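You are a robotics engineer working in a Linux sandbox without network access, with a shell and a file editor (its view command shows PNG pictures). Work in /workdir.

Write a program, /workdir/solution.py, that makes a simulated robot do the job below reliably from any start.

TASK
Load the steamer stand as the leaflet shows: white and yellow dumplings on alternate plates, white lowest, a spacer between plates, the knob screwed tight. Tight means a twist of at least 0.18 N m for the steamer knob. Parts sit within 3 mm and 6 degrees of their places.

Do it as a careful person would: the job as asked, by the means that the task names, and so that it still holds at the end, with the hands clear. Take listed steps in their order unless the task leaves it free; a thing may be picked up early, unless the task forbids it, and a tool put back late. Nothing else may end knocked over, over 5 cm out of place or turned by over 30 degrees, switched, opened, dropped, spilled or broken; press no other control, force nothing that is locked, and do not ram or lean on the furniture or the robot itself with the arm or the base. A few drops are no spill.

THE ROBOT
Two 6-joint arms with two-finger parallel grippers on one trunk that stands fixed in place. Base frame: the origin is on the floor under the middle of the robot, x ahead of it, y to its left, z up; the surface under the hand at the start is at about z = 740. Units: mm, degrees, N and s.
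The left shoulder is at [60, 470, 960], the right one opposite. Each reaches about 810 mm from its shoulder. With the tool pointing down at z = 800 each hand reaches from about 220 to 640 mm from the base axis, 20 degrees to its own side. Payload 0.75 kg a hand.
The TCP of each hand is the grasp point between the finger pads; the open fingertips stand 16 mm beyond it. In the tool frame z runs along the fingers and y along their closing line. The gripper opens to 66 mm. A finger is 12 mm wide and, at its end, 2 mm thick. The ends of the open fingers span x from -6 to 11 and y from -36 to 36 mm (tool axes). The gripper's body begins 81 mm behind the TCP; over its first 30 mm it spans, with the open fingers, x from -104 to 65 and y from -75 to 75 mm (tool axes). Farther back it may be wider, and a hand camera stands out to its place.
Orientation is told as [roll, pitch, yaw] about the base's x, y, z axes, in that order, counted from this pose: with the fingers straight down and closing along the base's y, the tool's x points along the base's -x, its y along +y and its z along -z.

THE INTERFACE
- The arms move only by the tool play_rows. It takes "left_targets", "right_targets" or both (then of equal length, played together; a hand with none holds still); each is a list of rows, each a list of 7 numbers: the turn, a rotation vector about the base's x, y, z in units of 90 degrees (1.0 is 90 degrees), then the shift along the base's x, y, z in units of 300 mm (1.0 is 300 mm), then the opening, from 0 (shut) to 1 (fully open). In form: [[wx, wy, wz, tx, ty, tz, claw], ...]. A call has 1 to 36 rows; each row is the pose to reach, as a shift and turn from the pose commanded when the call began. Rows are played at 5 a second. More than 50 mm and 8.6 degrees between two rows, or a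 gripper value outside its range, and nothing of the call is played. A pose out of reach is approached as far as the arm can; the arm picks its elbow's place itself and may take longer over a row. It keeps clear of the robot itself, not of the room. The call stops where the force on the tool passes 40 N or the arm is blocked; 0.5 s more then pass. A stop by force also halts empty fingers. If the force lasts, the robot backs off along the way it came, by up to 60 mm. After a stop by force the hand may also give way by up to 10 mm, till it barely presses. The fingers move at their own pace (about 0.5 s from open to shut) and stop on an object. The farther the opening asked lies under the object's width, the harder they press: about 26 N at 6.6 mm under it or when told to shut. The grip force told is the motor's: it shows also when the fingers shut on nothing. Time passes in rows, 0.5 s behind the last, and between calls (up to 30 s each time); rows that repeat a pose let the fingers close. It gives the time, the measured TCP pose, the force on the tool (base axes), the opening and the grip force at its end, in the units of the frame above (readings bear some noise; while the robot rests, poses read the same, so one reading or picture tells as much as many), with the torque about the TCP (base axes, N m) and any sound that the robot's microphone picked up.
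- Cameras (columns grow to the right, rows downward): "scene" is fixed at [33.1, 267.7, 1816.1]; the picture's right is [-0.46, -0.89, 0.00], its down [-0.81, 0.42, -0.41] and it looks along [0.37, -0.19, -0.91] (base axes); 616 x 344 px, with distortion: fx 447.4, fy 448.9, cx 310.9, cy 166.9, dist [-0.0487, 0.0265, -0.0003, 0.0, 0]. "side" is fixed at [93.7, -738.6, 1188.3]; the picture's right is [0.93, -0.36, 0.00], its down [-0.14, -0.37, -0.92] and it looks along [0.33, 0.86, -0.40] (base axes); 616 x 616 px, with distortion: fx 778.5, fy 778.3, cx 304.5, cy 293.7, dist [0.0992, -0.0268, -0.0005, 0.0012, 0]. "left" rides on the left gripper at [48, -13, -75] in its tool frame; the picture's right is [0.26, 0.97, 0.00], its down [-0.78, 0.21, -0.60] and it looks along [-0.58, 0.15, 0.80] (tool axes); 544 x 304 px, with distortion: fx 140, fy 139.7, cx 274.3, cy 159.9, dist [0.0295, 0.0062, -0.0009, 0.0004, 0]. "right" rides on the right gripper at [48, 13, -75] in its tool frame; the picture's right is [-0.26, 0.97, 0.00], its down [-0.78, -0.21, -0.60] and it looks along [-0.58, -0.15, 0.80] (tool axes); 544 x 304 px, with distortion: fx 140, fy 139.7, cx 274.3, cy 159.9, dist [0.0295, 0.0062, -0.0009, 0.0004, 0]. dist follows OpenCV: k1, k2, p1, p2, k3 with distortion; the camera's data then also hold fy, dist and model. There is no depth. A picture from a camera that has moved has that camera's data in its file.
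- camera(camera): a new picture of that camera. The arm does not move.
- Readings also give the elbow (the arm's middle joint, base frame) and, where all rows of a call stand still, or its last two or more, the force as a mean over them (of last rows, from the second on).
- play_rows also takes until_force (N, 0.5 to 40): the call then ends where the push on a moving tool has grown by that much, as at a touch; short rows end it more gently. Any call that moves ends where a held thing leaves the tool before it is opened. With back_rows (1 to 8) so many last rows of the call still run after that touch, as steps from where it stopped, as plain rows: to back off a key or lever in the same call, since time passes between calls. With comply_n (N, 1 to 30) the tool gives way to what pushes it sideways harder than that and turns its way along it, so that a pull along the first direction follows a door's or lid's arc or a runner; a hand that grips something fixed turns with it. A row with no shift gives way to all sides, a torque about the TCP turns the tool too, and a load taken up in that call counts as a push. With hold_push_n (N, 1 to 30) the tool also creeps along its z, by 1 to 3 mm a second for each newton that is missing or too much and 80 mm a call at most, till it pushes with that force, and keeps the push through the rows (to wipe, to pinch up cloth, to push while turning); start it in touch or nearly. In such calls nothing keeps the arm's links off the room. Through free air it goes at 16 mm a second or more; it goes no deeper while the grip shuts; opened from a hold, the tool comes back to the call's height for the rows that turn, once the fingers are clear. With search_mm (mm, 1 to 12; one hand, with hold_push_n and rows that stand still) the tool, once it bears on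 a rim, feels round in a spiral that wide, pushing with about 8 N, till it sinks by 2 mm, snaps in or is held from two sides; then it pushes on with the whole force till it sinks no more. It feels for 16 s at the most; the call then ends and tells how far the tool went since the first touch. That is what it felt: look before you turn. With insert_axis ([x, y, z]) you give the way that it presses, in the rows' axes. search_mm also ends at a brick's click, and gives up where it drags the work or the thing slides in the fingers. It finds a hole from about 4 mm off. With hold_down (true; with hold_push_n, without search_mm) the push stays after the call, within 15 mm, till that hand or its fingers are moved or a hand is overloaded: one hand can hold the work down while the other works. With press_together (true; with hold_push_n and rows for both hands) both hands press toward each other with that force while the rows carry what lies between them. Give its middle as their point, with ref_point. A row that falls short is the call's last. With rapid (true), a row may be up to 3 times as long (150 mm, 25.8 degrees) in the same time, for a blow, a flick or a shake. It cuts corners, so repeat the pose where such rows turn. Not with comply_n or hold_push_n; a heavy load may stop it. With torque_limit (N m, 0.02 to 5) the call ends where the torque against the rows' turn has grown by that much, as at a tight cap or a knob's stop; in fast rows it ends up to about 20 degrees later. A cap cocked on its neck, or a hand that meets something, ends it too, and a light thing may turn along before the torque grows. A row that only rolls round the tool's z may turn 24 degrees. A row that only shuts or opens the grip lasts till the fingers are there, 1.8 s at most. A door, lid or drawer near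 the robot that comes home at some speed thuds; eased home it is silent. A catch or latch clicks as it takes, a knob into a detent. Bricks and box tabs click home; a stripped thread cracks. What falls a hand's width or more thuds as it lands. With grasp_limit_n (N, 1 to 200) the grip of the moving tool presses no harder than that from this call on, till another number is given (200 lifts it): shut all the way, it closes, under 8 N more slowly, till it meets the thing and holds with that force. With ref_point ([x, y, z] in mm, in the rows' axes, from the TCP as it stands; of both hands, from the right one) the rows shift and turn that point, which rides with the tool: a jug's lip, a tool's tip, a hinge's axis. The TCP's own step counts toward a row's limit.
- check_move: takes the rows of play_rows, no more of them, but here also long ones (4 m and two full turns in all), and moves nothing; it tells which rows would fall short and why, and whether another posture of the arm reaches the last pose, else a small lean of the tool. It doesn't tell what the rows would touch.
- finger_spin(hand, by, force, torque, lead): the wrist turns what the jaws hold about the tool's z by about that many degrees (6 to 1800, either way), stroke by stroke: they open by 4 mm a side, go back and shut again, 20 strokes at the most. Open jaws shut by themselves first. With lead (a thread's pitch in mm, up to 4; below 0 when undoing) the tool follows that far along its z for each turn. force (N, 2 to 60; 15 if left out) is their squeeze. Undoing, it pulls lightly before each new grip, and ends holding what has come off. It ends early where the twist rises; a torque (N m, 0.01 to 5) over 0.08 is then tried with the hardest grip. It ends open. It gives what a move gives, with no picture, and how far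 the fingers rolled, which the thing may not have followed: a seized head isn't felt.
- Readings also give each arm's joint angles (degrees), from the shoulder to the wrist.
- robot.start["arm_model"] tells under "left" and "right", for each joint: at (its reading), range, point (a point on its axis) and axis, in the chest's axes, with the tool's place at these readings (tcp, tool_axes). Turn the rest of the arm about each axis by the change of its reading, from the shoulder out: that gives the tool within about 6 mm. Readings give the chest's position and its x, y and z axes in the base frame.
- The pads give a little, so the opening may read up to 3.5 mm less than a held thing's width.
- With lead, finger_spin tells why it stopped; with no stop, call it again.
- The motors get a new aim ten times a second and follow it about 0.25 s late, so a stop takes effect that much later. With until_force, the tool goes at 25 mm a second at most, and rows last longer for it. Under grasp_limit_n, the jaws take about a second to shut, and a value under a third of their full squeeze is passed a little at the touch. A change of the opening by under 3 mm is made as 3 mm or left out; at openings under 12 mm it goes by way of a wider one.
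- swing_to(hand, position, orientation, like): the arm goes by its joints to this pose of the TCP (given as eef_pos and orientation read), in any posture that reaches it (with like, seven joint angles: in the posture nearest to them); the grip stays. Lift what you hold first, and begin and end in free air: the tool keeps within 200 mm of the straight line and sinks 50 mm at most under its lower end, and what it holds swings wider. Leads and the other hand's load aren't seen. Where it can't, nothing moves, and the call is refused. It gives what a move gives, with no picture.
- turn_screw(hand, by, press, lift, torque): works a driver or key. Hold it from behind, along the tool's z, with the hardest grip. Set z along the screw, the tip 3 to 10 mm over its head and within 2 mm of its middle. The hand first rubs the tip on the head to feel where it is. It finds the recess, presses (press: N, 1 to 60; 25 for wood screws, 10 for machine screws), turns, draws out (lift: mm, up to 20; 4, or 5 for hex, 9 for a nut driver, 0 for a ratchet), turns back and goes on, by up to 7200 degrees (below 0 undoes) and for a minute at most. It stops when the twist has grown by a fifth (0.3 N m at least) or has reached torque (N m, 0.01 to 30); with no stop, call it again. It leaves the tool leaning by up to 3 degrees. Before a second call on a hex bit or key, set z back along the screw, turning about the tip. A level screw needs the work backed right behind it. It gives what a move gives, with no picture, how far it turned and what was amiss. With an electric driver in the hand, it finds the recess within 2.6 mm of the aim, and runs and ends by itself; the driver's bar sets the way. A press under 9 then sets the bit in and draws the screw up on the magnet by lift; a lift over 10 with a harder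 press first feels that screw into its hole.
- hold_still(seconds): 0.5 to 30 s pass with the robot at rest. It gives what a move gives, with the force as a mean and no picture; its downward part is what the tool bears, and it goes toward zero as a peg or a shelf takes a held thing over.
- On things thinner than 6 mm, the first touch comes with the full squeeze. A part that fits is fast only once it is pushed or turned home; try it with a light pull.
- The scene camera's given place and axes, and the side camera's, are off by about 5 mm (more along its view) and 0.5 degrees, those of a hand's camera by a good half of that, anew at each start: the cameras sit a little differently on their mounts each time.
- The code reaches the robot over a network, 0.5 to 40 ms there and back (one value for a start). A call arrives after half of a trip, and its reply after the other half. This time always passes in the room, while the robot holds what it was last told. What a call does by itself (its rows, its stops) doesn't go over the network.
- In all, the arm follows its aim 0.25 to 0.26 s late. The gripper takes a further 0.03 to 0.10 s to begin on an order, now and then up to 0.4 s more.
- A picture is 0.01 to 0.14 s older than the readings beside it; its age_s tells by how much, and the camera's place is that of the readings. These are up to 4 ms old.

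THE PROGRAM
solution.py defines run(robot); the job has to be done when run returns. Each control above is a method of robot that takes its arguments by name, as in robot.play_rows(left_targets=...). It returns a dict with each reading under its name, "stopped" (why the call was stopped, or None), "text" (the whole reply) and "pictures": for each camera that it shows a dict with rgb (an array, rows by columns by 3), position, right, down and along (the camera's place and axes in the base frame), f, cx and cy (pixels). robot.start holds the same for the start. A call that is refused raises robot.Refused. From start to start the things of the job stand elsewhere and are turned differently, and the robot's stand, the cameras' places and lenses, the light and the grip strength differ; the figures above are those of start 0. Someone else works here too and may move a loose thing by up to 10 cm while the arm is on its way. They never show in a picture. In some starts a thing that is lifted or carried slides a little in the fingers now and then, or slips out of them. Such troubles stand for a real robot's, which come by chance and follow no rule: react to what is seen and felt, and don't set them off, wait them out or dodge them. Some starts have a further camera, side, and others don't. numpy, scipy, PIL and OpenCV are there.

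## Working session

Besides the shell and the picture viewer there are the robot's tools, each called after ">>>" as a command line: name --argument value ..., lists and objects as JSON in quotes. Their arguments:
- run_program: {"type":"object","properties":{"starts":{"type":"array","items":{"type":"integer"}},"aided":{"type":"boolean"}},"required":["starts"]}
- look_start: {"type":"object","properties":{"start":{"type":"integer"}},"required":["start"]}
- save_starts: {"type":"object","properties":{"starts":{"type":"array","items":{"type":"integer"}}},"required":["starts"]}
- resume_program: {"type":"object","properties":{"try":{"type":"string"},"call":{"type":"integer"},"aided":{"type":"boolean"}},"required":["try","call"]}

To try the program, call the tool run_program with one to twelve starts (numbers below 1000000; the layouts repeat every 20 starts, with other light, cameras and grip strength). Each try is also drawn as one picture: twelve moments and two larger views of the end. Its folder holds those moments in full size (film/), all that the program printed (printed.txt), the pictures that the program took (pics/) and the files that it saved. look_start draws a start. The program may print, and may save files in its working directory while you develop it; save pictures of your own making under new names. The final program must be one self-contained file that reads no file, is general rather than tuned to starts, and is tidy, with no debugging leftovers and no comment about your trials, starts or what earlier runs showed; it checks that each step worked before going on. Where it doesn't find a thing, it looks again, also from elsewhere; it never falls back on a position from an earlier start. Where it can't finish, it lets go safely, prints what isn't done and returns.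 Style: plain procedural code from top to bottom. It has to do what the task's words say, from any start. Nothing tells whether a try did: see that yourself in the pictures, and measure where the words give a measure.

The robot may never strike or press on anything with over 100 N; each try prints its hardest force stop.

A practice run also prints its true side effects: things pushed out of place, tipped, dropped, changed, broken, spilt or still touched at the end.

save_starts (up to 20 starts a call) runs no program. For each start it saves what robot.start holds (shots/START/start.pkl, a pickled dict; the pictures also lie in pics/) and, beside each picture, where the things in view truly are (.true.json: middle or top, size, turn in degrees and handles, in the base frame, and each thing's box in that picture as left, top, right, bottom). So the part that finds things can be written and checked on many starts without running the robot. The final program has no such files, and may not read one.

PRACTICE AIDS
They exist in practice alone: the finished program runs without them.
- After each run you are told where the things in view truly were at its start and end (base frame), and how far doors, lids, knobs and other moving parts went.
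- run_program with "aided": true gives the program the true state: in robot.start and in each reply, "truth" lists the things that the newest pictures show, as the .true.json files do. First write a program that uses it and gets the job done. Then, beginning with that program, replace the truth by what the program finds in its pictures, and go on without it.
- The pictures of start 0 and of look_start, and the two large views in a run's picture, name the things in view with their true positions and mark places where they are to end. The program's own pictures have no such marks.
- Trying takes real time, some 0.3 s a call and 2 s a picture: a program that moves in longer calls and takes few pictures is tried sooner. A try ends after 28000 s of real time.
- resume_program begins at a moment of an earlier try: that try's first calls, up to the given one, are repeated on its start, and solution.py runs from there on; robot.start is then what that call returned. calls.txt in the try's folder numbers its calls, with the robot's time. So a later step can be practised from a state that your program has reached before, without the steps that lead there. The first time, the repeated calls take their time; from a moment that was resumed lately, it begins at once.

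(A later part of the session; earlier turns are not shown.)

View /workdir/runs/026_start44/film.png

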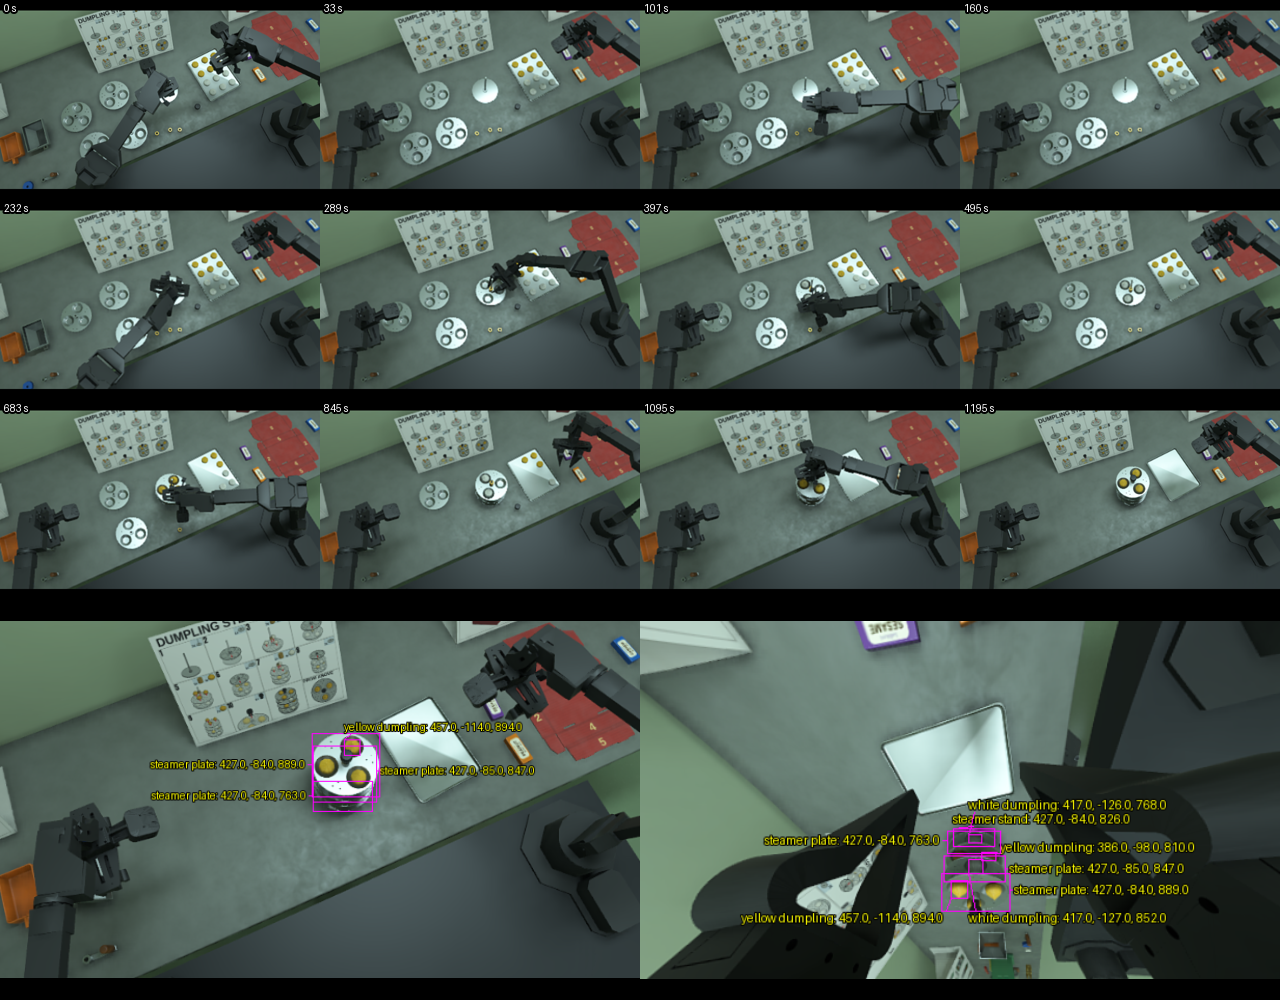

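View /workdir/runs/026_start58/film.png

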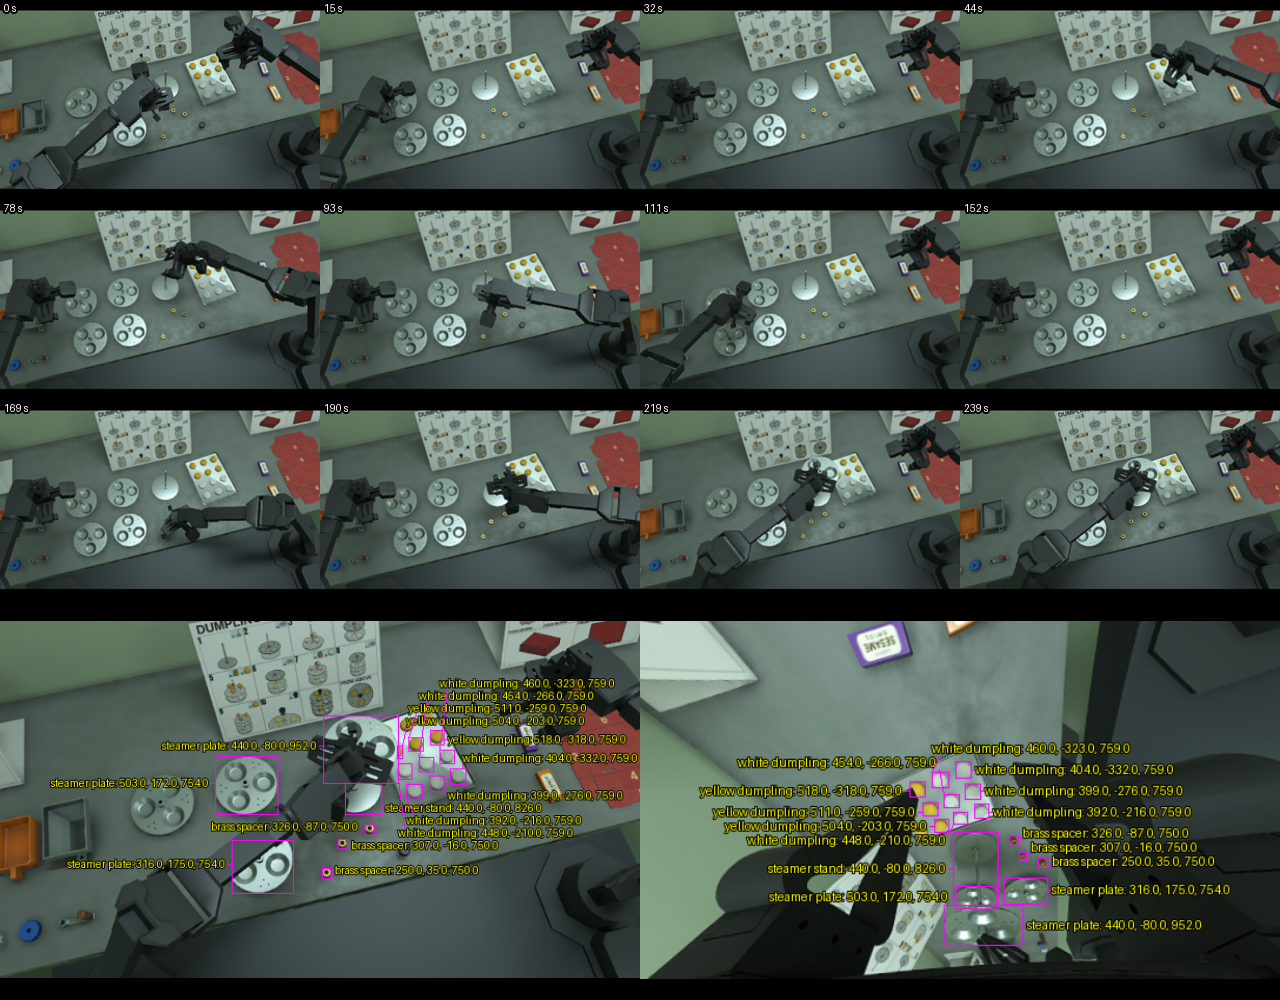

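```bash
cd /workdir && cat runs/026_start58/trace.txt | cut -c1-200 | head -70; echo ------; tail -32 runs/026_start49/trace.txt | cut -c1-200
```

```text
  find plate (505,170,754)0.91 (317,174,753)0.91 (504,374,753)0.81 (318,354,753)0.80 (539,-222,753)0.29
  find stand (485,-34,745)0.71
  find yellow (517,-321,756)0.96 (503,-205,756)0.95 (567,-257,756)0.95 (562,-198,756)0.95 (573,-313,756)0.95 (510,-262,756)0.94 (361,-46,756)0.29 (333,-90,756)0.28
[ 0.7 -0.6  0.2 -1.9 -1.1  1.7  4.4  0.4  2.4  0.2  0.2 -0.1 -0.3 -1.8  0.4  0.3  0.4 -0.1]
[ 0.2 -0.2 -0.3 -2.2  1.4 -0.2 -0.2 -0.7 -5.9  0.4 -0.1 -0.1  0.3  1.8 -0.7 -0.2  0.2  0. ]
  find knob (255,-148,765)0.79 (451,-213,748)0.28L180 (462,-325,748)0.22L179
  find spacer (250,34,749)0.87 (250,34,749)0.87 (356,-40,749)0.84 (325,-88,749)0.84 (727,-110,748)0.34L90
  find white (447,-213,755)0.82 (397,-277,756)0.81 (397,-277,756)0.81 (452,-268,755)0.79 (391,-218,756)0.79 (458,-325,756)0.70 (402,-332,756)0.65 (665,-45,756)0.45
== take spacer 52 right head 20 tilt 10
  locate 54 right spacer [356.81 -41.29 739.63] [ 0.64 -0.52] yaw 0.0 score 0.87 share 0.76 
  width 17.3
  gauge 62 [-1.78 -0.2   0.66] [-0.04 -2.14 -0.01] share 0.78 0.78 width 17.3
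  gauge 64 [-0.29  0.27 -0.12] [-0.07  0.02 -0.02] share 0.71 0.71 width 17.3
  set down [-0.56  1.18  1.36]
  locate 71 right spacer [307.56 -17.59 739.96] [1.39 3.18] yaw 10.0 score 0.94 share 0.80 
stand shift [484.48 -34.76 745.63] [439.48 -84.76 740.  ]
== take stand 72 right head -0 tilt 47
  locate 73 right stand [484.74 -34.92 739.58] [ 0.25 -0.16] yaw 0.0 score 0.49 share 0.66 
  width 7.7
  locate 84 right stand [439.08 -82.25 739.62] [-0.4  2.5] yaw 0.0 score 0.64 share 0.77 
  locate 87 left stand [439.6  -81.85 739.6 ] [0.52 0.4 ] yaw 0.0 score 0.56 share 0.70 
== take plate 89 left head 120 tilt 47
  locate 91 left plate [318.16 354.5  740.07] [-0.24 -0.14] yaw 49.7 score 0.72 share 0.81 
  width 17.3
  gauge 97 [-0.2  -0.11 -1.34] [ 0.08  0.07 -0.11] share 0.86 0.87 width 17.1
  gauge 101 [-0.05  0.19  1.01] [ 1.3   1.34 -1.14] share 0.93 0.93 width 17.1
  watch 104 0.63 0.63
  in 105 [0.11 0.04 0.33]
  in 106 [ 0.16 -0.08  0.99]
  watch 107 0.38 0.38
  in 112 [ 1.08 -1.14  6.21]
Mishap: the plate does not reach its seat.
Mishap: the table has no free spot.
Mishap: the table has no free spot.
Mishap: the table has no free spot.
Mishap: the table has no free spot.
Mishap: the table has no free spot.
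Mishap: the table has no free spot.
Mishap: the table has no free spot.
Mishap: the table has no free spot.
Not done: the knob is not tight. Still to go on the stand: 4 x plate, 6 x yellow dumpling, 1 x knob, 3 x spacer, 6 x white dumpling
------
  screwed 726 0.09 0.06 [428.33 -77.89 935.16] [-4.5, -5.4, 2.6] 26.5
  screwed 831 0.01 -0.02 [427.73 -78.06 935.03] [-5.2, -6.0, -0.4] 26.5
  screwed 932 0.04 0.01 [428.16 -77.94 934.69] [-1.5, -0.6, 0.0] 26.5
  locate 704 right plate [427.8  -78.98 875.15] [-0.23 -1.55] yaw 30.9 score 0.89 share 0.91 
  screwed 1037 -0.01 -0.04 [428.4  -80.26 934.12] [-12.5, -15.3, 6.2] 26.5
  screwed 1142 -0.00 -0.02 [426.99 -79.15 933.34] [8.4, 9.8, 17.6] 26.5
  screwed 1242 0.07 0.04 [427.72 -78.66 933.28] [4.7, 3.5, 11.5] 26.5
  locate 720 right plate [427.67 -78.73 875.04] [-0.13  0.25] yaw 30.9 score 0.92 share 0.92 
  screwed 1347 0.04 0.00 [428.22 -79.82 933.73] [3.2, 2.2, 14.0] 26.5
  screwed 1452 0.05 0.02 [427.31 -79.54 933.49] [-4.9, -6.6, 7.2] 26.5
  screwed 1476 0.01 -0.02 [427.42 -79.34 933.39] [1.5, 1.1, 11.5] 26.5
  screwed 1500 0.04 0.01 [427.52 -79.24 933.29] [-1.1, -0.1, 8.7] 26.5
  screwed 1524 0.04 0.01 [427.82 -79.14 933.2 ] [-11.0, -13.1, 5.3] 26.5
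  screwed 1548 0.05 0.02 [428.13 -78.94 933.01] [-10.3, -12.1, 3.3] 26.5
  locate 740 right plate [427.64 -78.97 875.25] [-0.04 -0.24] yaw 30.8 score 0.91 share 0.94 
  screwed 1572 0.05 0.01 [427.82 -79.64 935.72] [5.8, 5.7, 9.2] 26.5
  screwed 1596 0.01 -0.02 [427.82 -79.55 935.6 ] [-11.9, -15.2, 0.4] 26.5
  screwed 1620 0.04 0.00 [427.92 -79.54 935.52] [-3.9, -5.4, 5.8] 26.5
  screwed 1644 0.08 0.05 [427.82 -79.55 935.49] [-4.5, -6.7, 4.0] 26.5
  screwed 1668 0.08 0.05 [427.72 -79.54 935.41] [0.0, -1.3, 4.3] 26.5
  screwed 1692 0.02 -0.01 [427.72 -79.54 935.31] [-5.7, -8.0, 3.0] 26.5
  screwed 1716 0.05 0.02 [427.62 -79.24 935.23] [0.5, 0.7, 6.0] 26.5
  screwed 1740 0.05 0.01 [427.62 -79.25 935.1 ] [-3.7, -5.1, 3.2] 26.5
  screwed 1764 0.05 0.02 [427.62 -79.15 935.  ] [-9.5, -14.3, 1.7] 26.5
  screwed 1788 0.04 0.01 [427.72 -79.14 934.92] [-3.8, -5.0, 3.7] 26.5
  screwed 1812 0.04 0.00 [427.72 -79.14 934.83] [-3.5, -6.5, 2.1] 26.5
  screwed 1836 0.11 0.08 [427.72 -79.15 934.7 ] [-0.9, -2.3, 4.3] 26.5
  screwed 1859 0.16 0.13 [428.03 -79.33 934.84] [5.0, 5.2, 9.3] 26.5
  locate 767 right plate [427.75 -78.82 875.05] [0.12 0.15] yaw 30.2 score 0.94 share 0.94 
  screwed 1867 0.25 0.21 [428.62 -79.28 935.34] [-3.3, -5.1, 10.3] 26.5
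  screwed 1875 0.33 0.30 [428.62 -79.47 935.45] [2.7, 3.0, 12.5] 26.5
The steamer is loaded and its knob is tight.
```

```bash
cd /workdir && cat src/p0*.py src/p4*.py src/p5*.py
```

```text
"""Load the dumpling steamer as its leaflet shows.

The arms first calibrate themselves on the plates. Every part is then found in
a hand camera, taken, measured in the fingers, put in its place and looked at
again. Lengths are in mm, angles in degrees, poses are 4 x 4 matrices in the
base frame, and the pose of a part is that of the middle of its foot.
"""
from functools import lru_cache

import cv2
import numpy as np
from scipy.ndimage import map_coordinates, maximum_filter
from scipy.spatial.transform import Rotation

# The robot.
HANDS = ("left", "right")
SIDE = {"left": 1, "right": -1}
OTHER = {"left": "right", "right": "left"}
UPPER_ARM, FOREARM, WRIST_TO_TCP = 305.9, 300.0, 199.7
FULL_OPENING = 66.0
JOINT_LOW = np.array([-120, -70, 26, -165, 14, -170])
JOINT_HIGH = np.array([120, 64, 166, 165, 120, 170])
PARKED = np.array([12, -5, 105, 0, 80, -75])
SAG = np.array([0, 0.184, 0.077, 0.19, 0.3, 0])  # degrees for each N m
DEAD_BAND = np.array([0.1, 0.5, 0.37, 0.12, 0.18, 0.09])
BAND_GROWTH = np.array([0, 0.081, 0, 0, 0, 0])
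PLATFORM_EDGE, WIDE = 177.0, 1e5
# The platform, the trunk and the arms' bases as upright cylinders: x, y, radius and top.
BODY = np.array([(-WIDE, 0, WIDE + PLATFORM_EDGE, 835), (0, 0, 130, 2000), (60, 470, 110, 1010), (60, -470, 110, 1010)])
UPRIGHT_REACH, LEANING_REACH = 540.0, 690.0  # from the shoulder, at the height of the rod's top
FIRST_REACH = 520.0  # how far ahead the hands go before the parts are found
# How far joint angles, camera mount and arm base may be off their readings.
ERROR_SPREAD = np.array([0.7, 0.7, 0.7, 4, 3, 4, 2, 2, 4, 0.4, 0.4, 0.4, 2, 2, 1, 0.3, 0.3, 0.3])
CAMERA_SIGHT = np.array([-0.5, 0.0, 0.866])
# The left gripper's rail, its carriages, the hand camera, a second camera's housing and the motor.
GRIPPER_BOXES = [((-20, -75, -103), (20, 75, -77)), ((20, -30, -103), (30, 30, -77)),
                 ((42, -25, -93), (65, -3, -71)), ((-106, -21, -150), (-30, 21, -104)),
                 ((-37, -32, -220), (30, 32, -103))]
# Sections of a finger: z, its span in x, its span in y beyond the half opening.
FINGER = [(16, (-4, 8.5), (0.5, 3)), (-12, (-14, 15), (1, 12)), (-38, (-23, 22), (2, 22)),
          (-47, (-27, 28), (2, 25)), (-58, (-27, 27), (3, 26)), (-76, (-17, 16), (3, 26))]

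# The parts. A profile lists (radius, height) from the foot to the top.
TABLE = 740.0
TRAY_FLOOR, TRAY_RIM, TRAY_MARGIN = 3.6, 14.0, 40.0
PLATE_FLAT, PLATE_TOP, PLATE_RADIUS = 14.0, 29.0, 75.5
WELL_OFFSET, WELL_RADIUS, WELL_FLOOR = 43.0, 26.6, 3.4
ROD_TOP = 173.0
FIRST_SEAT, PITCH, KNOB_SEAT = 9.3, 42.0, 170.0
FILLINGS = ("white", "yellow", "white", "yellow")
STAGGER = 60.0
TIGHT = 0.18  # N m
DUMPLING = [(12, 0), (15.5, 5), (16.7, 10), (16.4, 16), (12.2, 22), (5.2, 27), (3, 29), (1, 31)]
PROFILE = {
    "stand": [(66, 0), (66, 7.3), (10, 7.3), (10, 15), (4, 15), (4, 165), (3.2, 165), (3.2, ROD_TOP)],
    "spacer": [(9, 0), (9, 20)],
    "knob": [(9, 0), (9, 11), (13.5, 21), (13.5, 32.5), (12.5, 34)],
    "white": DUMPLING,
    "yellow": DUMPLING,
}
# The mouths of a bore: radius, height, and whether they face up or down.
BORES = {"spacer": [(4.8, 20, 1), (4.8, 0, -1)]}
# How much a step in brightness and a step in gold count toward a part's edge.
CONTRAST = {"plate": (1, 0), "stand": (1, 0), "white": (1, 4), "yellow": (0, 1), "spacer": (0.5, 1)}
TUMBLED = (45, 68, 91, 112, 133, 156, 180)
STABLE = {0: 0.09, 91: 0.06, 133: 0.06}  # the likeliest leans, and by how much they are favoured
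RESTING_LEANS = {"spacer": (90,), "knob": (90, 180), "white": TUMBLED, "yellow": TUMBLED}
COUNT = {"plate": 4, "stand": 1, "yellow": 6, "knob": 1, "spacer": 3, "white": 6}
NAME = {**dict(zip(COUNT, COUNT)), "white": "white dumpling", "yellow": "yellow dumpling"}
MIDDLE = {"plate": PLATE_FLAT, "stand": 6, "yellow": 13, "white": 13, "spacer": 10, "knob": 26}
RADIUS = {"plate": PLATE_RADIUS, "stand": 66, "yellow": 17, "white": 17, "spacer": 9, "knob": 13.5}
FLAT = ("plate", "stand")
SOFT = ("white", "yellow")
GOLDEN = ("spacer", "yellow")
WEIGHT = {"plate": 1.5}
GRIP_WIDTH = {"plate": 18, "stand": 8, "yellow": 33, "white": 33, "spacer": 18, "knob": 27}
GAPE = {"plate": 32, "stand": 32, "yellow": 42, "white": 42, "spacer": 32, "knob": 42}
TIP_HEIGHT = {"plate": 16.5, "stand": 65, "yellow": 8.5, "white": 8.5, "spacer": 4, "knob": 14}
SQUEEZE = {"yellow": 3.5, "white": 3.5}
TILTS = np.array([0, 10, 20, 30, 37, 42, 47])
ANY_TILTS = np.r_[-50:0:10, TILTS]
YAWS = np.arange(0, 360, 10)
ATTEMPTS = 6
HELD_UP = 16.0  # N; the joints' friction alone reads less
HOVER = 45.0
STAND_ROOM = {"spacer": 112.0, "knob": 128.0}
KNOB_GRIP, KNOB_PRESS, STROKE_END = 195.0, 9.0, 155.0
# Views over a hand's half of the table: x, y, turn of the hand and its tilt.
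SWEEP = [(400, 60, 20, 30), (380, 200, 70, 30), (380, 380, 120, 15), (380, 200, 180, 0),
         (350, 30, 230, 15), (400, 100, 290, 30), (430, 350, 340, 30)]
UP = np.array([0.0, 0.0, 1.0])

# What is known at the moment: the robot, its arms, the calibration, the parts.
STATE = {}




# ------------------------------------------------------------------ motion

def note(reply):
    for hand in HANDS:
        axes = Rotation.from_euler("xyz", reply[hand + "_orientation"], degrees=True).as_matrix()
        STATE[hand]["joints"] = inverse(hand, frame(reply[hand + "_eef_pos"], axes @ about(1, 180)))
        STATE[hand]["width"] = reply[hand + "_grip_width"]
        STATE[hand]["push"] = reply[hand + "_contact_force"][2]
    return reply


def commanded(hand, joints, slack, load):
    """The pose to command for these joint angles: it leads them by the sag and the friction.

    Slack runs from -1 to 1 and tells for each joint which way it moved last.
    """
    load = np.asarray(load, float)
    forearm = about(1, joints[..., 1] + joints[..., 2] - 90) @ about(0, joints[..., 3])
    lever = (0.79 + 0.28 * load[..., None]) * (forearm @ about(1, joints[..., 4]))[..., 0]
    torques = np.zeros(joints.shape)
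    torques[..., 3:5] = np.einsum("...i,...ij->...j", np.cross(UP, lever), forearm[..., :2])
    torques[..., 2] = lever[..., 0] + (3.87 + 0.42 * load) * forearm[..., 0, 0]
    torques[..., 1] = torques[..., 2] + (6.58 + 0.43 * load) * toward(joints[..., 1] - 78.75)[..., 0]
    return forward(hand, joints - SAG * torques + slack * (DEAD_BAND + BAND_GROWTH * abs(torques)))


def play(hand, path, **options):
    """Play a path of joint angles, one row each."""
    arm = STATE[hand]
    for first in range(0, len(path), 36):
        piece = np.vstack([arm["expected"], path[first:first + 36]])
        poses, slack = commands_along(hand, piece)
        rows = np.c_[turn_vector(poses[1:, :3, :3] @ poses[0, :3, :3].T) / 90,
                     (poses[1:, :3, 3] - poses[0, :3, 3]) / 300,
                     np.full(len(piece) - 1, arm["opening"] / FULL_OPENING)]
        reply = note(STATE["robot"].play_rows(**{hand + "_targets": rows.tolist()}, **options))
        arm.update(expected=piece[-1], slack=slack, borne=arm["load"])
        if reply["stopped"]:
            arm.update(expected=arm["joints"], slack=np.zeros(6))
        part = arm["holds"]
        if part:
            part["pose"] = tool_pose(hand) @ arm["grip"]
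            if arm["width"] < 0.55 * GRIP_WIDTH[part["kind"]]:
                arm.update(holds=None, load=0.0)
                forget(part)
                raise RuntimeError(f"the {NAME[part['kind']]} slipped out of the fingers")
        require(not reply["stopped"], reply["stopped"])
    return reply


def commands_along(hand, path):
    slack = [STATE[hand]["slack"]]
    for move in np.diff(path, axis=0):
        slack.append(np.clip(slack[-1] + move / 0.04, -1, 1))
    loads = np.linspace(STATE[hand]["borne"], STATE[hand]["load"], len(path))
    return commanded(hand, path, np.array(slack), loads), slack[-1]


def follow(hand, route, pace, free=True):
    """Ease along a route of joint angles; pace is the longest step of a row.

    In free air, what the arm falls short by is made good in its next move.
    """
    arm = STATE[hand]
    for count in range(2, 300):
        steps = np.minimum(np.arange(count) + 0.5, 1.5)
        shares = np.cumsum(np.r_[0, np.minimum(steps, steps[::-1])])
        path = np.stack([np.interp(shares / shares[-1], np.linspace(0, 1, len(route)), joint)
                         for joint in np.transpose(route)], 1)
        poses = commands_along(hand, path)[0]
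        turns = length(turn_vector(poses[1:, :3, :3] @ poses[:-1, :3, :3].transpose(0, 2, 1)))
        shifts = length(np.diff(poses[:, :3, 3], axis=0))
        strides = length(np.diff(forward(hand, path)[:, :3, 3], axis=0))
        if strides.max() < pace and shifts.max() < 49 and turns.max() < 8.4:
            break
    play(hand, np.vstack([path[1:], path[-1]]))
    if free:
        miss = length(tool_pose(hand)[:3, 3] - tool_pose(hand, arm["expected"])[:3, 3])
        arm["expected"] = arm["expected"] + np.clip(miss / 4, 0.4, 0.9) * (arm["joints"] - arm["expected"])


def glide(hand, pose, pace=18, free=True):
    """Move the tool straight to this pose. Gives by how much it stands off it."""
    start = tool_pose(hand, STATE[hand]["expected"])
    shares = np.linspace(0, 1, 25)[1:, None]
    axes = turn(shares * turn_vector(pose[:3, :3] @ start[:3, :3].T)) @ start[:3, :3]
    route = joints_for(hand, frame(start[:3, 3] + shares * (pose[:3, 3] - start[:3, 3]), axes))
    route = np.unwrap(np.vstack([STATE[hand]["expected"], route]), period=360, axis=0)
    route[1:] = np.clip(route[1:], JOINT_LOW - 3, JOINT_HIGH + 3)
    follow(hand, route, pace, free)
    return tool_pose(hand)[:3, 3] - pose[:3, 3]


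def descend(hand, pose, heights, tolerance=1.3):
    """Come down on a pose in stages, each of which corrects the one before."""
    for height in heights:
        for _ in range(4):
            miss = length(glide(hand, shifted(pose, height * UP)) * [1, 1, 0.6]) - 0.15 * (height - heights[-1])
            require(STATE[hand]["push"] < HELD_UP or miss < tolerance, "the hand is held up on its way down")
            if miss < tolerance:
                break
        require(miss < 4, "the hand does not get where it should")


def roll(hand, angle):
    """Turn the tool about its own axis, clockwise as it looks. Gives the twist against it."""
    for share in np.full(int(abs(angle) / 165) + 1, angle / (int(abs(angle) / 165) + 1)):
        steps = np.linspace(0, share, int(abs(share) / 22) + 3)[1:]
        reply = play(hand, STATE[hand]["expected"] - SIDE[hand] * np.outer(steps, np.eye(6)[5]))
    return -forward(hand, STATE[hand]["joints"])[:3, 2] @ reply[hand + "_ft_torque"]


def set_opening(hand, opening, rows=2, **options):
    STATE[hand]["opening"] = float(np.clip(opening, 0, FULL_OPENING))
    play(hand, np.tile(STATE[hand]["expected"], (rows, 1)), **options)


def begin(robot):
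    STATE.clear()
    STATE.update(robot=robot, parts=[], far=FIRST_REACH, searches=0, failed=[], twists=[], screwed=0.0)
    for hand in HANDS:
        STATE[hand] = {"errors": np.zeros(18), "mounts": [], "slack": np.zeros(6), "holds": None,
                       "opening": FULL_OPENING, "load": 0.0, "borne": 0.0}
    note(robot.start)
    for hand in HANDS:
        STATE[hand]["expected"] = STATE[hand]["joints"]


# ---------------------------------------------------------------- planning

def shell(low, high):
    """Points on the faces of a box."""
    ticks = [np.linspace(a, b, int((b - a) / 9) + 2) for a, b in zip(low, high)]
    points = np.stack(np.meshgrid(*ticks), -1).reshape(-1, 3)
    return points[((points == low) | (points == high)).any(1)]


@lru_cache
def gripper_points(hand, *openings):
    """Points on a gripper in its tool frame, with the fingers at each of these openings."""
    body = np.concatenate([shell(*box) for box in GRIPPER_BOXES]) * [1, SIDE[hand], 1]
    fingers = [np.linspace(corners[:-1], corners[1:], 5).reshape(-1, 3)
               for opening in openings for corners in finger_corners(opening)]
    return np.concatenate([body] + fingers)


def part_points(part):
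    """Points on a part, in its own frame."""
    profile = PROFILE.get(part["kind"], [(60, 5), (PLATE_RADIUS, PLATE_FLAT), (9, 0)])
    return np.concatenate([ring(height * UP, radius + 1, 8 + int(radius / 2))[:, 0] for radius, height in profile])


def supposed(part, pose):
    """A part as it would be at another pose."""
    return dict(part, pose=pose, real=part)


def obstacles(but=None):
    """What the hands keep clear of, as upright cylinders: x, y, radius and top."""
    solids = [(0, 0, WIDE, TABLE), *BODY]
    solids += [(WIDE, 0, WIDE - STATE["far"] - 0.3 * height, TABLE + height) for height in (40, 100, 200, 330)]
    if "tray" in STATE:
        corners = STATE["tray"] + 9 * unit(STATE["tray"].mean(0) - STATE["tray"])
        rim = np.linspace(corners, np.roll(corners, 1, 0), 20, endpoint=False).reshape(-1, 2)
        solids += [(x, y, 7, TABLE + TRAY_RIM) for x, y in rim]
    for part in STATE["parts"]:
        if but and part is but.get("real", but):
            continue
        if lean(part["pose"]) > 20:
            solids.append((*middle(part)[:2], RADIUS[part["kind"]] + 9, middle(part)[2] + RADIUS[part["kind"]]))
        else:
            # The fingertips may dip into the wells of the plate that they work on.
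            dip = but is not None and (apart(but["pose"], part["pose"]) < 60 or but["kind"] in SOFT and part["placed"])
            profile = PROFILE.get(part["kind"], [(PLATE_RADIUS, PLATE_FLAT - 8 * dip), (9, PLATE_TOP)])
            solids += [(*part["pose"][:2, 3], radius, part["pose"][2, 3] + top) for radius, top in profile]
    return np.array(solids)


def crowding(poses, points, solids, extra=0.0):
    """From 0 (clear) to 1 (touching), how near these tool points come to the solids at each pose."""
    wanted = np.clip(3 - 0.07 * points[:, 2], 2, 9) + extra
    worst = []
    for pose in poses:
        places = apply(pose, points)
        nearest = np.clip(solids[:, :2], places.min(0)[:2], places.max(0)[:2])
        near = solids[(length(solids[:, :2] - nearest) < solids[:, 2] + wanted.max())
                      & (solids[:, 3] > (places[:, 2] - wanted).min())]
        i, j = np.nonzero((places[:, 2] - wanted)[:, None] < near[:, 3])
        beside = np.maximum(np.hypot(places[i, 0] - near[j, 0], places[i, 1] - near[j, 1]) - near[j, 2], 0)
        above = np.maximum(places[i, 2] - near[j, 3], 0)
        worst.append(1 - (np.hypot(beside, above) / wanted[i]).min(initial=1))
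    return np.array(worst)


def travel(hand, pose, opening=0.0):
    """Go up, across by the joints and down to a pose, no higher than it takes to keep clear of everything."""
    arm = STATE[hand]
    points = gripper_points(hand, *np.linspace(arm["width"], opening, 3))
    if arm["holds"]:
        points = np.vstack([points, apply(arm["grip"], part_points(arm["holds"]))])
    ends = np.array([tool_pose(hand), pose])
    solids = obstacles(arm["holds"])
    routes = []
    for level in np.arange(ends[:, 2, 3].min(), max(ends[:, 2, 3].max() + 1, TABLE + 340), 20):
        rises = np.maximum(level - ends[:, 2, 3], 0)
        stops = np.clip(joints_for(hand, shifted(ends, np.outer(rises, UP))), JOINT_LOW, JOINT_HIGH)
        stops[0, 5] = arm["joints"][5] + wrapped(stops[0, 5] - arm["joints"][5])
        nearness = crowding(tool_pose(hand, np.linspace(*stops, 40)), points, solids, 12).max()
        routes.append((nearness + 0.001 * level, rises, stops))
        if nearness < 0.1:
            break
    _, rises, stops = min(routes, key=lambda route: route[0])
    pace = 32 if arm["holds"] else 44
    if rises[0] > 5:
        glide(hand, tool_pose(hand, stops[0]), pace)
    arm["opening"] = opening
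    follow(hand, [arm["expected"], stops[1]], pace)
    if rises[1] > 5:
        glide(hand, pose, pace)


def park(hand):
    """Leave the middle of the table to the other hand, and keep it in view."""
    if abs(STATE[hand]["joints"] - PARKED).max() > 5:
        travel(hand, tool_pose(hand, PARKED), FULL_OPENING)


def overlook(hand, spot, turned=0, tilt=30, height=230):
    """A picture from above a spot, or from as near to there as the hand gets."""
    park(OTHER[hand])
    shifts = grid(400, 20).reshape(-1, 3)
    places = np.r_[spot[:2], TABLE + height] + np.vstack([shifts + rise * UP for rise in (0, 40, 80)])
    places = places[np.argsort(length(places - np.r_[spot[:2], TABLE + height]))]
    poses = frame(places, attitude(bearing(places - shoulder(hand)) + SIDE[hand] * turned, tilt))
    points, solids = gripper_points(hand, FULL_OPENING), obstacles()
    for pose in poses[joint_margin(joints_for(hand, poses)) > 4]:
        if crowding([pose], points, solids, 15)[0] < 0.05:
            travel(hand, pose, FULL_OPENING)
            break
    return look(hand)


def grasps(part, tilts):
    """Tool poses for taking a part with the jaws closing level."""
    kind, pose, spot = part["kind"], part["pose"], middle(part)
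    if kind in SOFT or abs(pose[2, 2]) > 0.94:
        tips = max(spot[2] + TIP_HEIGHT[kind] - MIDDLE[kind], TABLE + 4)
    else:
        tips = spot[2] + 4.5 - RADIUS[kind]
    headings = YAWS + bearing(pose[:3, 2]) * (lean(pose) > 20)
    axes = attitude(headings[:, None], tilts).reshape(-1, 3, 3)
    places = spot - axes @ [0 if kind == "knob" else 2, 0, 9]
    places[:, 2] = tips - (axes @ finger_corners(0)[0, 0].T)[:, 2].min(1)
    return frame(places, axes)


def skew(part, picks):
    """What it costs if the jaws close neither square across a part's axis nor on a spacer's ends."""
    along = np.minimum(abs(picks[..., :3, 1] @ part["pose"][:3, 2]), 1)
    if part["kind"] == "knob":
        return np.where(along < 0.55, 10 * along, np.inf)
    return 10 * along * np.sqrt(1 - along ** 2) * (part["kind"] == "spacer")


def strain(hand, poses, rise, load):
    """What it costs a hand to come down on these poses from this height; infinite out of reach."""
    low, high = [joints_for(hand, shifted(poses, height * UP)) for height in (0, rise)]
    margin = np.minimum(joint_margin(low), joint_margin(high))
    swerve = abs(low[..., 5] - high[..., 5]) / 60
    stretch = np.maximum(90 - np.minimum(low[..., 2], high[..., 2]), 0) / 40
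    cost = np.exp(-abs(margin) / 8) + swerve + (1 + load) * stretch ** 2
    return np.where((margin > 0) & (swerve < 1), cost, np.inf), low[..., 5]


def headroom(part):
    """How far above its grasp a hand is clear of a part, and of the rod if the part is on the stand."""
    on_stand = part["placed"] and part["kind"] not in SOFT or part["kind"] == "stand"
    return TABLE + ROD_TOP + 25 - part["pose"][2, 3] - TIP_HEIGHT[part["kind"]] if on_stand else HOVER


def room_at(hand, kind, pose, solids):
    """How wide a hand at this pose may open round a part, and what any lack of room costs."""
    # The robot keeps clear of its own body by its readings.
    read = forward(hand, joints_for(hand, pose))
    narrow = GRIP_WIDTH[kind] + 6
    for opening, nearest, cost in ((GAPE[kind], 0.5, 0), (narrow, 0.9, 3)):
        points = gripper_points(hand, opening, narrow)
        nearness = crowding([pose], points, solids)[0]
        if nearness < nearest and crowding([read], points, BODY)[0] < nearest - 0.2:
            return opening, cost + 4 * nearness
    return narrow, np.inf


def failures_at(pose):
    """How often something has just gone wrong with a hand at about this pose."""
    return sum(apart(pose, other) < 25 and np.trace(pose[:3, :3].T @ other[:3, :3]) > 2.8 for other in STATE["failed"])


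def plan(part, picks, goals, rise, hands=HANDS):
    """The best way to bring a part to one of its goals: hand, tool pose at the pick, goal and cost."""
    places = goals @ np.linalg.inv(part["pose"]) @ picks[:, None]
    solids, load = obstacles(part), WEIGHT.get(part["kind"], 0.0)
    best = (None, None, None, np.inf)
    for hand in hands:
        held = bool(STATE[hand]["holds"])
        pick_cost, pick_roll = strain(hand, picks[:, None], headroom(part), load)
        place_cost, place_roll = strain(hand, places, rise, load)
        # The camera measures best what lies straight below it.
        slant = 1 + picks[:, None, 2, :3] @ CAMERA_SIGHT
        costs = (0 if held else pick_cost + skew(part, picks[:, None])) + place_cost + 2 * slant
        costs += abs(pick_roll - place_roll) / 400 + abs(pick_roll - STATE[hand]["joints"][5]) / 2000
        costs[(abs(places[..., 2, 1]) > (0.3 if held else 0.1)) | (places[..., 2, 2] > -0.4)] = np.inf
        crowded = {}
        for i, j in zip(*np.unravel_index(np.argsort(costs, None), costs.shape)):
            cost = costs[i, j]
            if cost >= best[3]:
                break
            for pose in [shifted(places[i, j], 5 * UP)] if held else [picks[i], places[i, j]]:
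                key = (pose + 0.0012).round(2).tobytes()
                if key not in crowded and cost < best[3]:
                    crowded[key] = room_at(hand, part["kind"], pose, solids)[1] + 2 * failures_at(pose)
                cost += crowded.get(key, np.inf)
            if cost < best[3]:
                best = (hand, picks[i], goals[j], cost)
    return best
```

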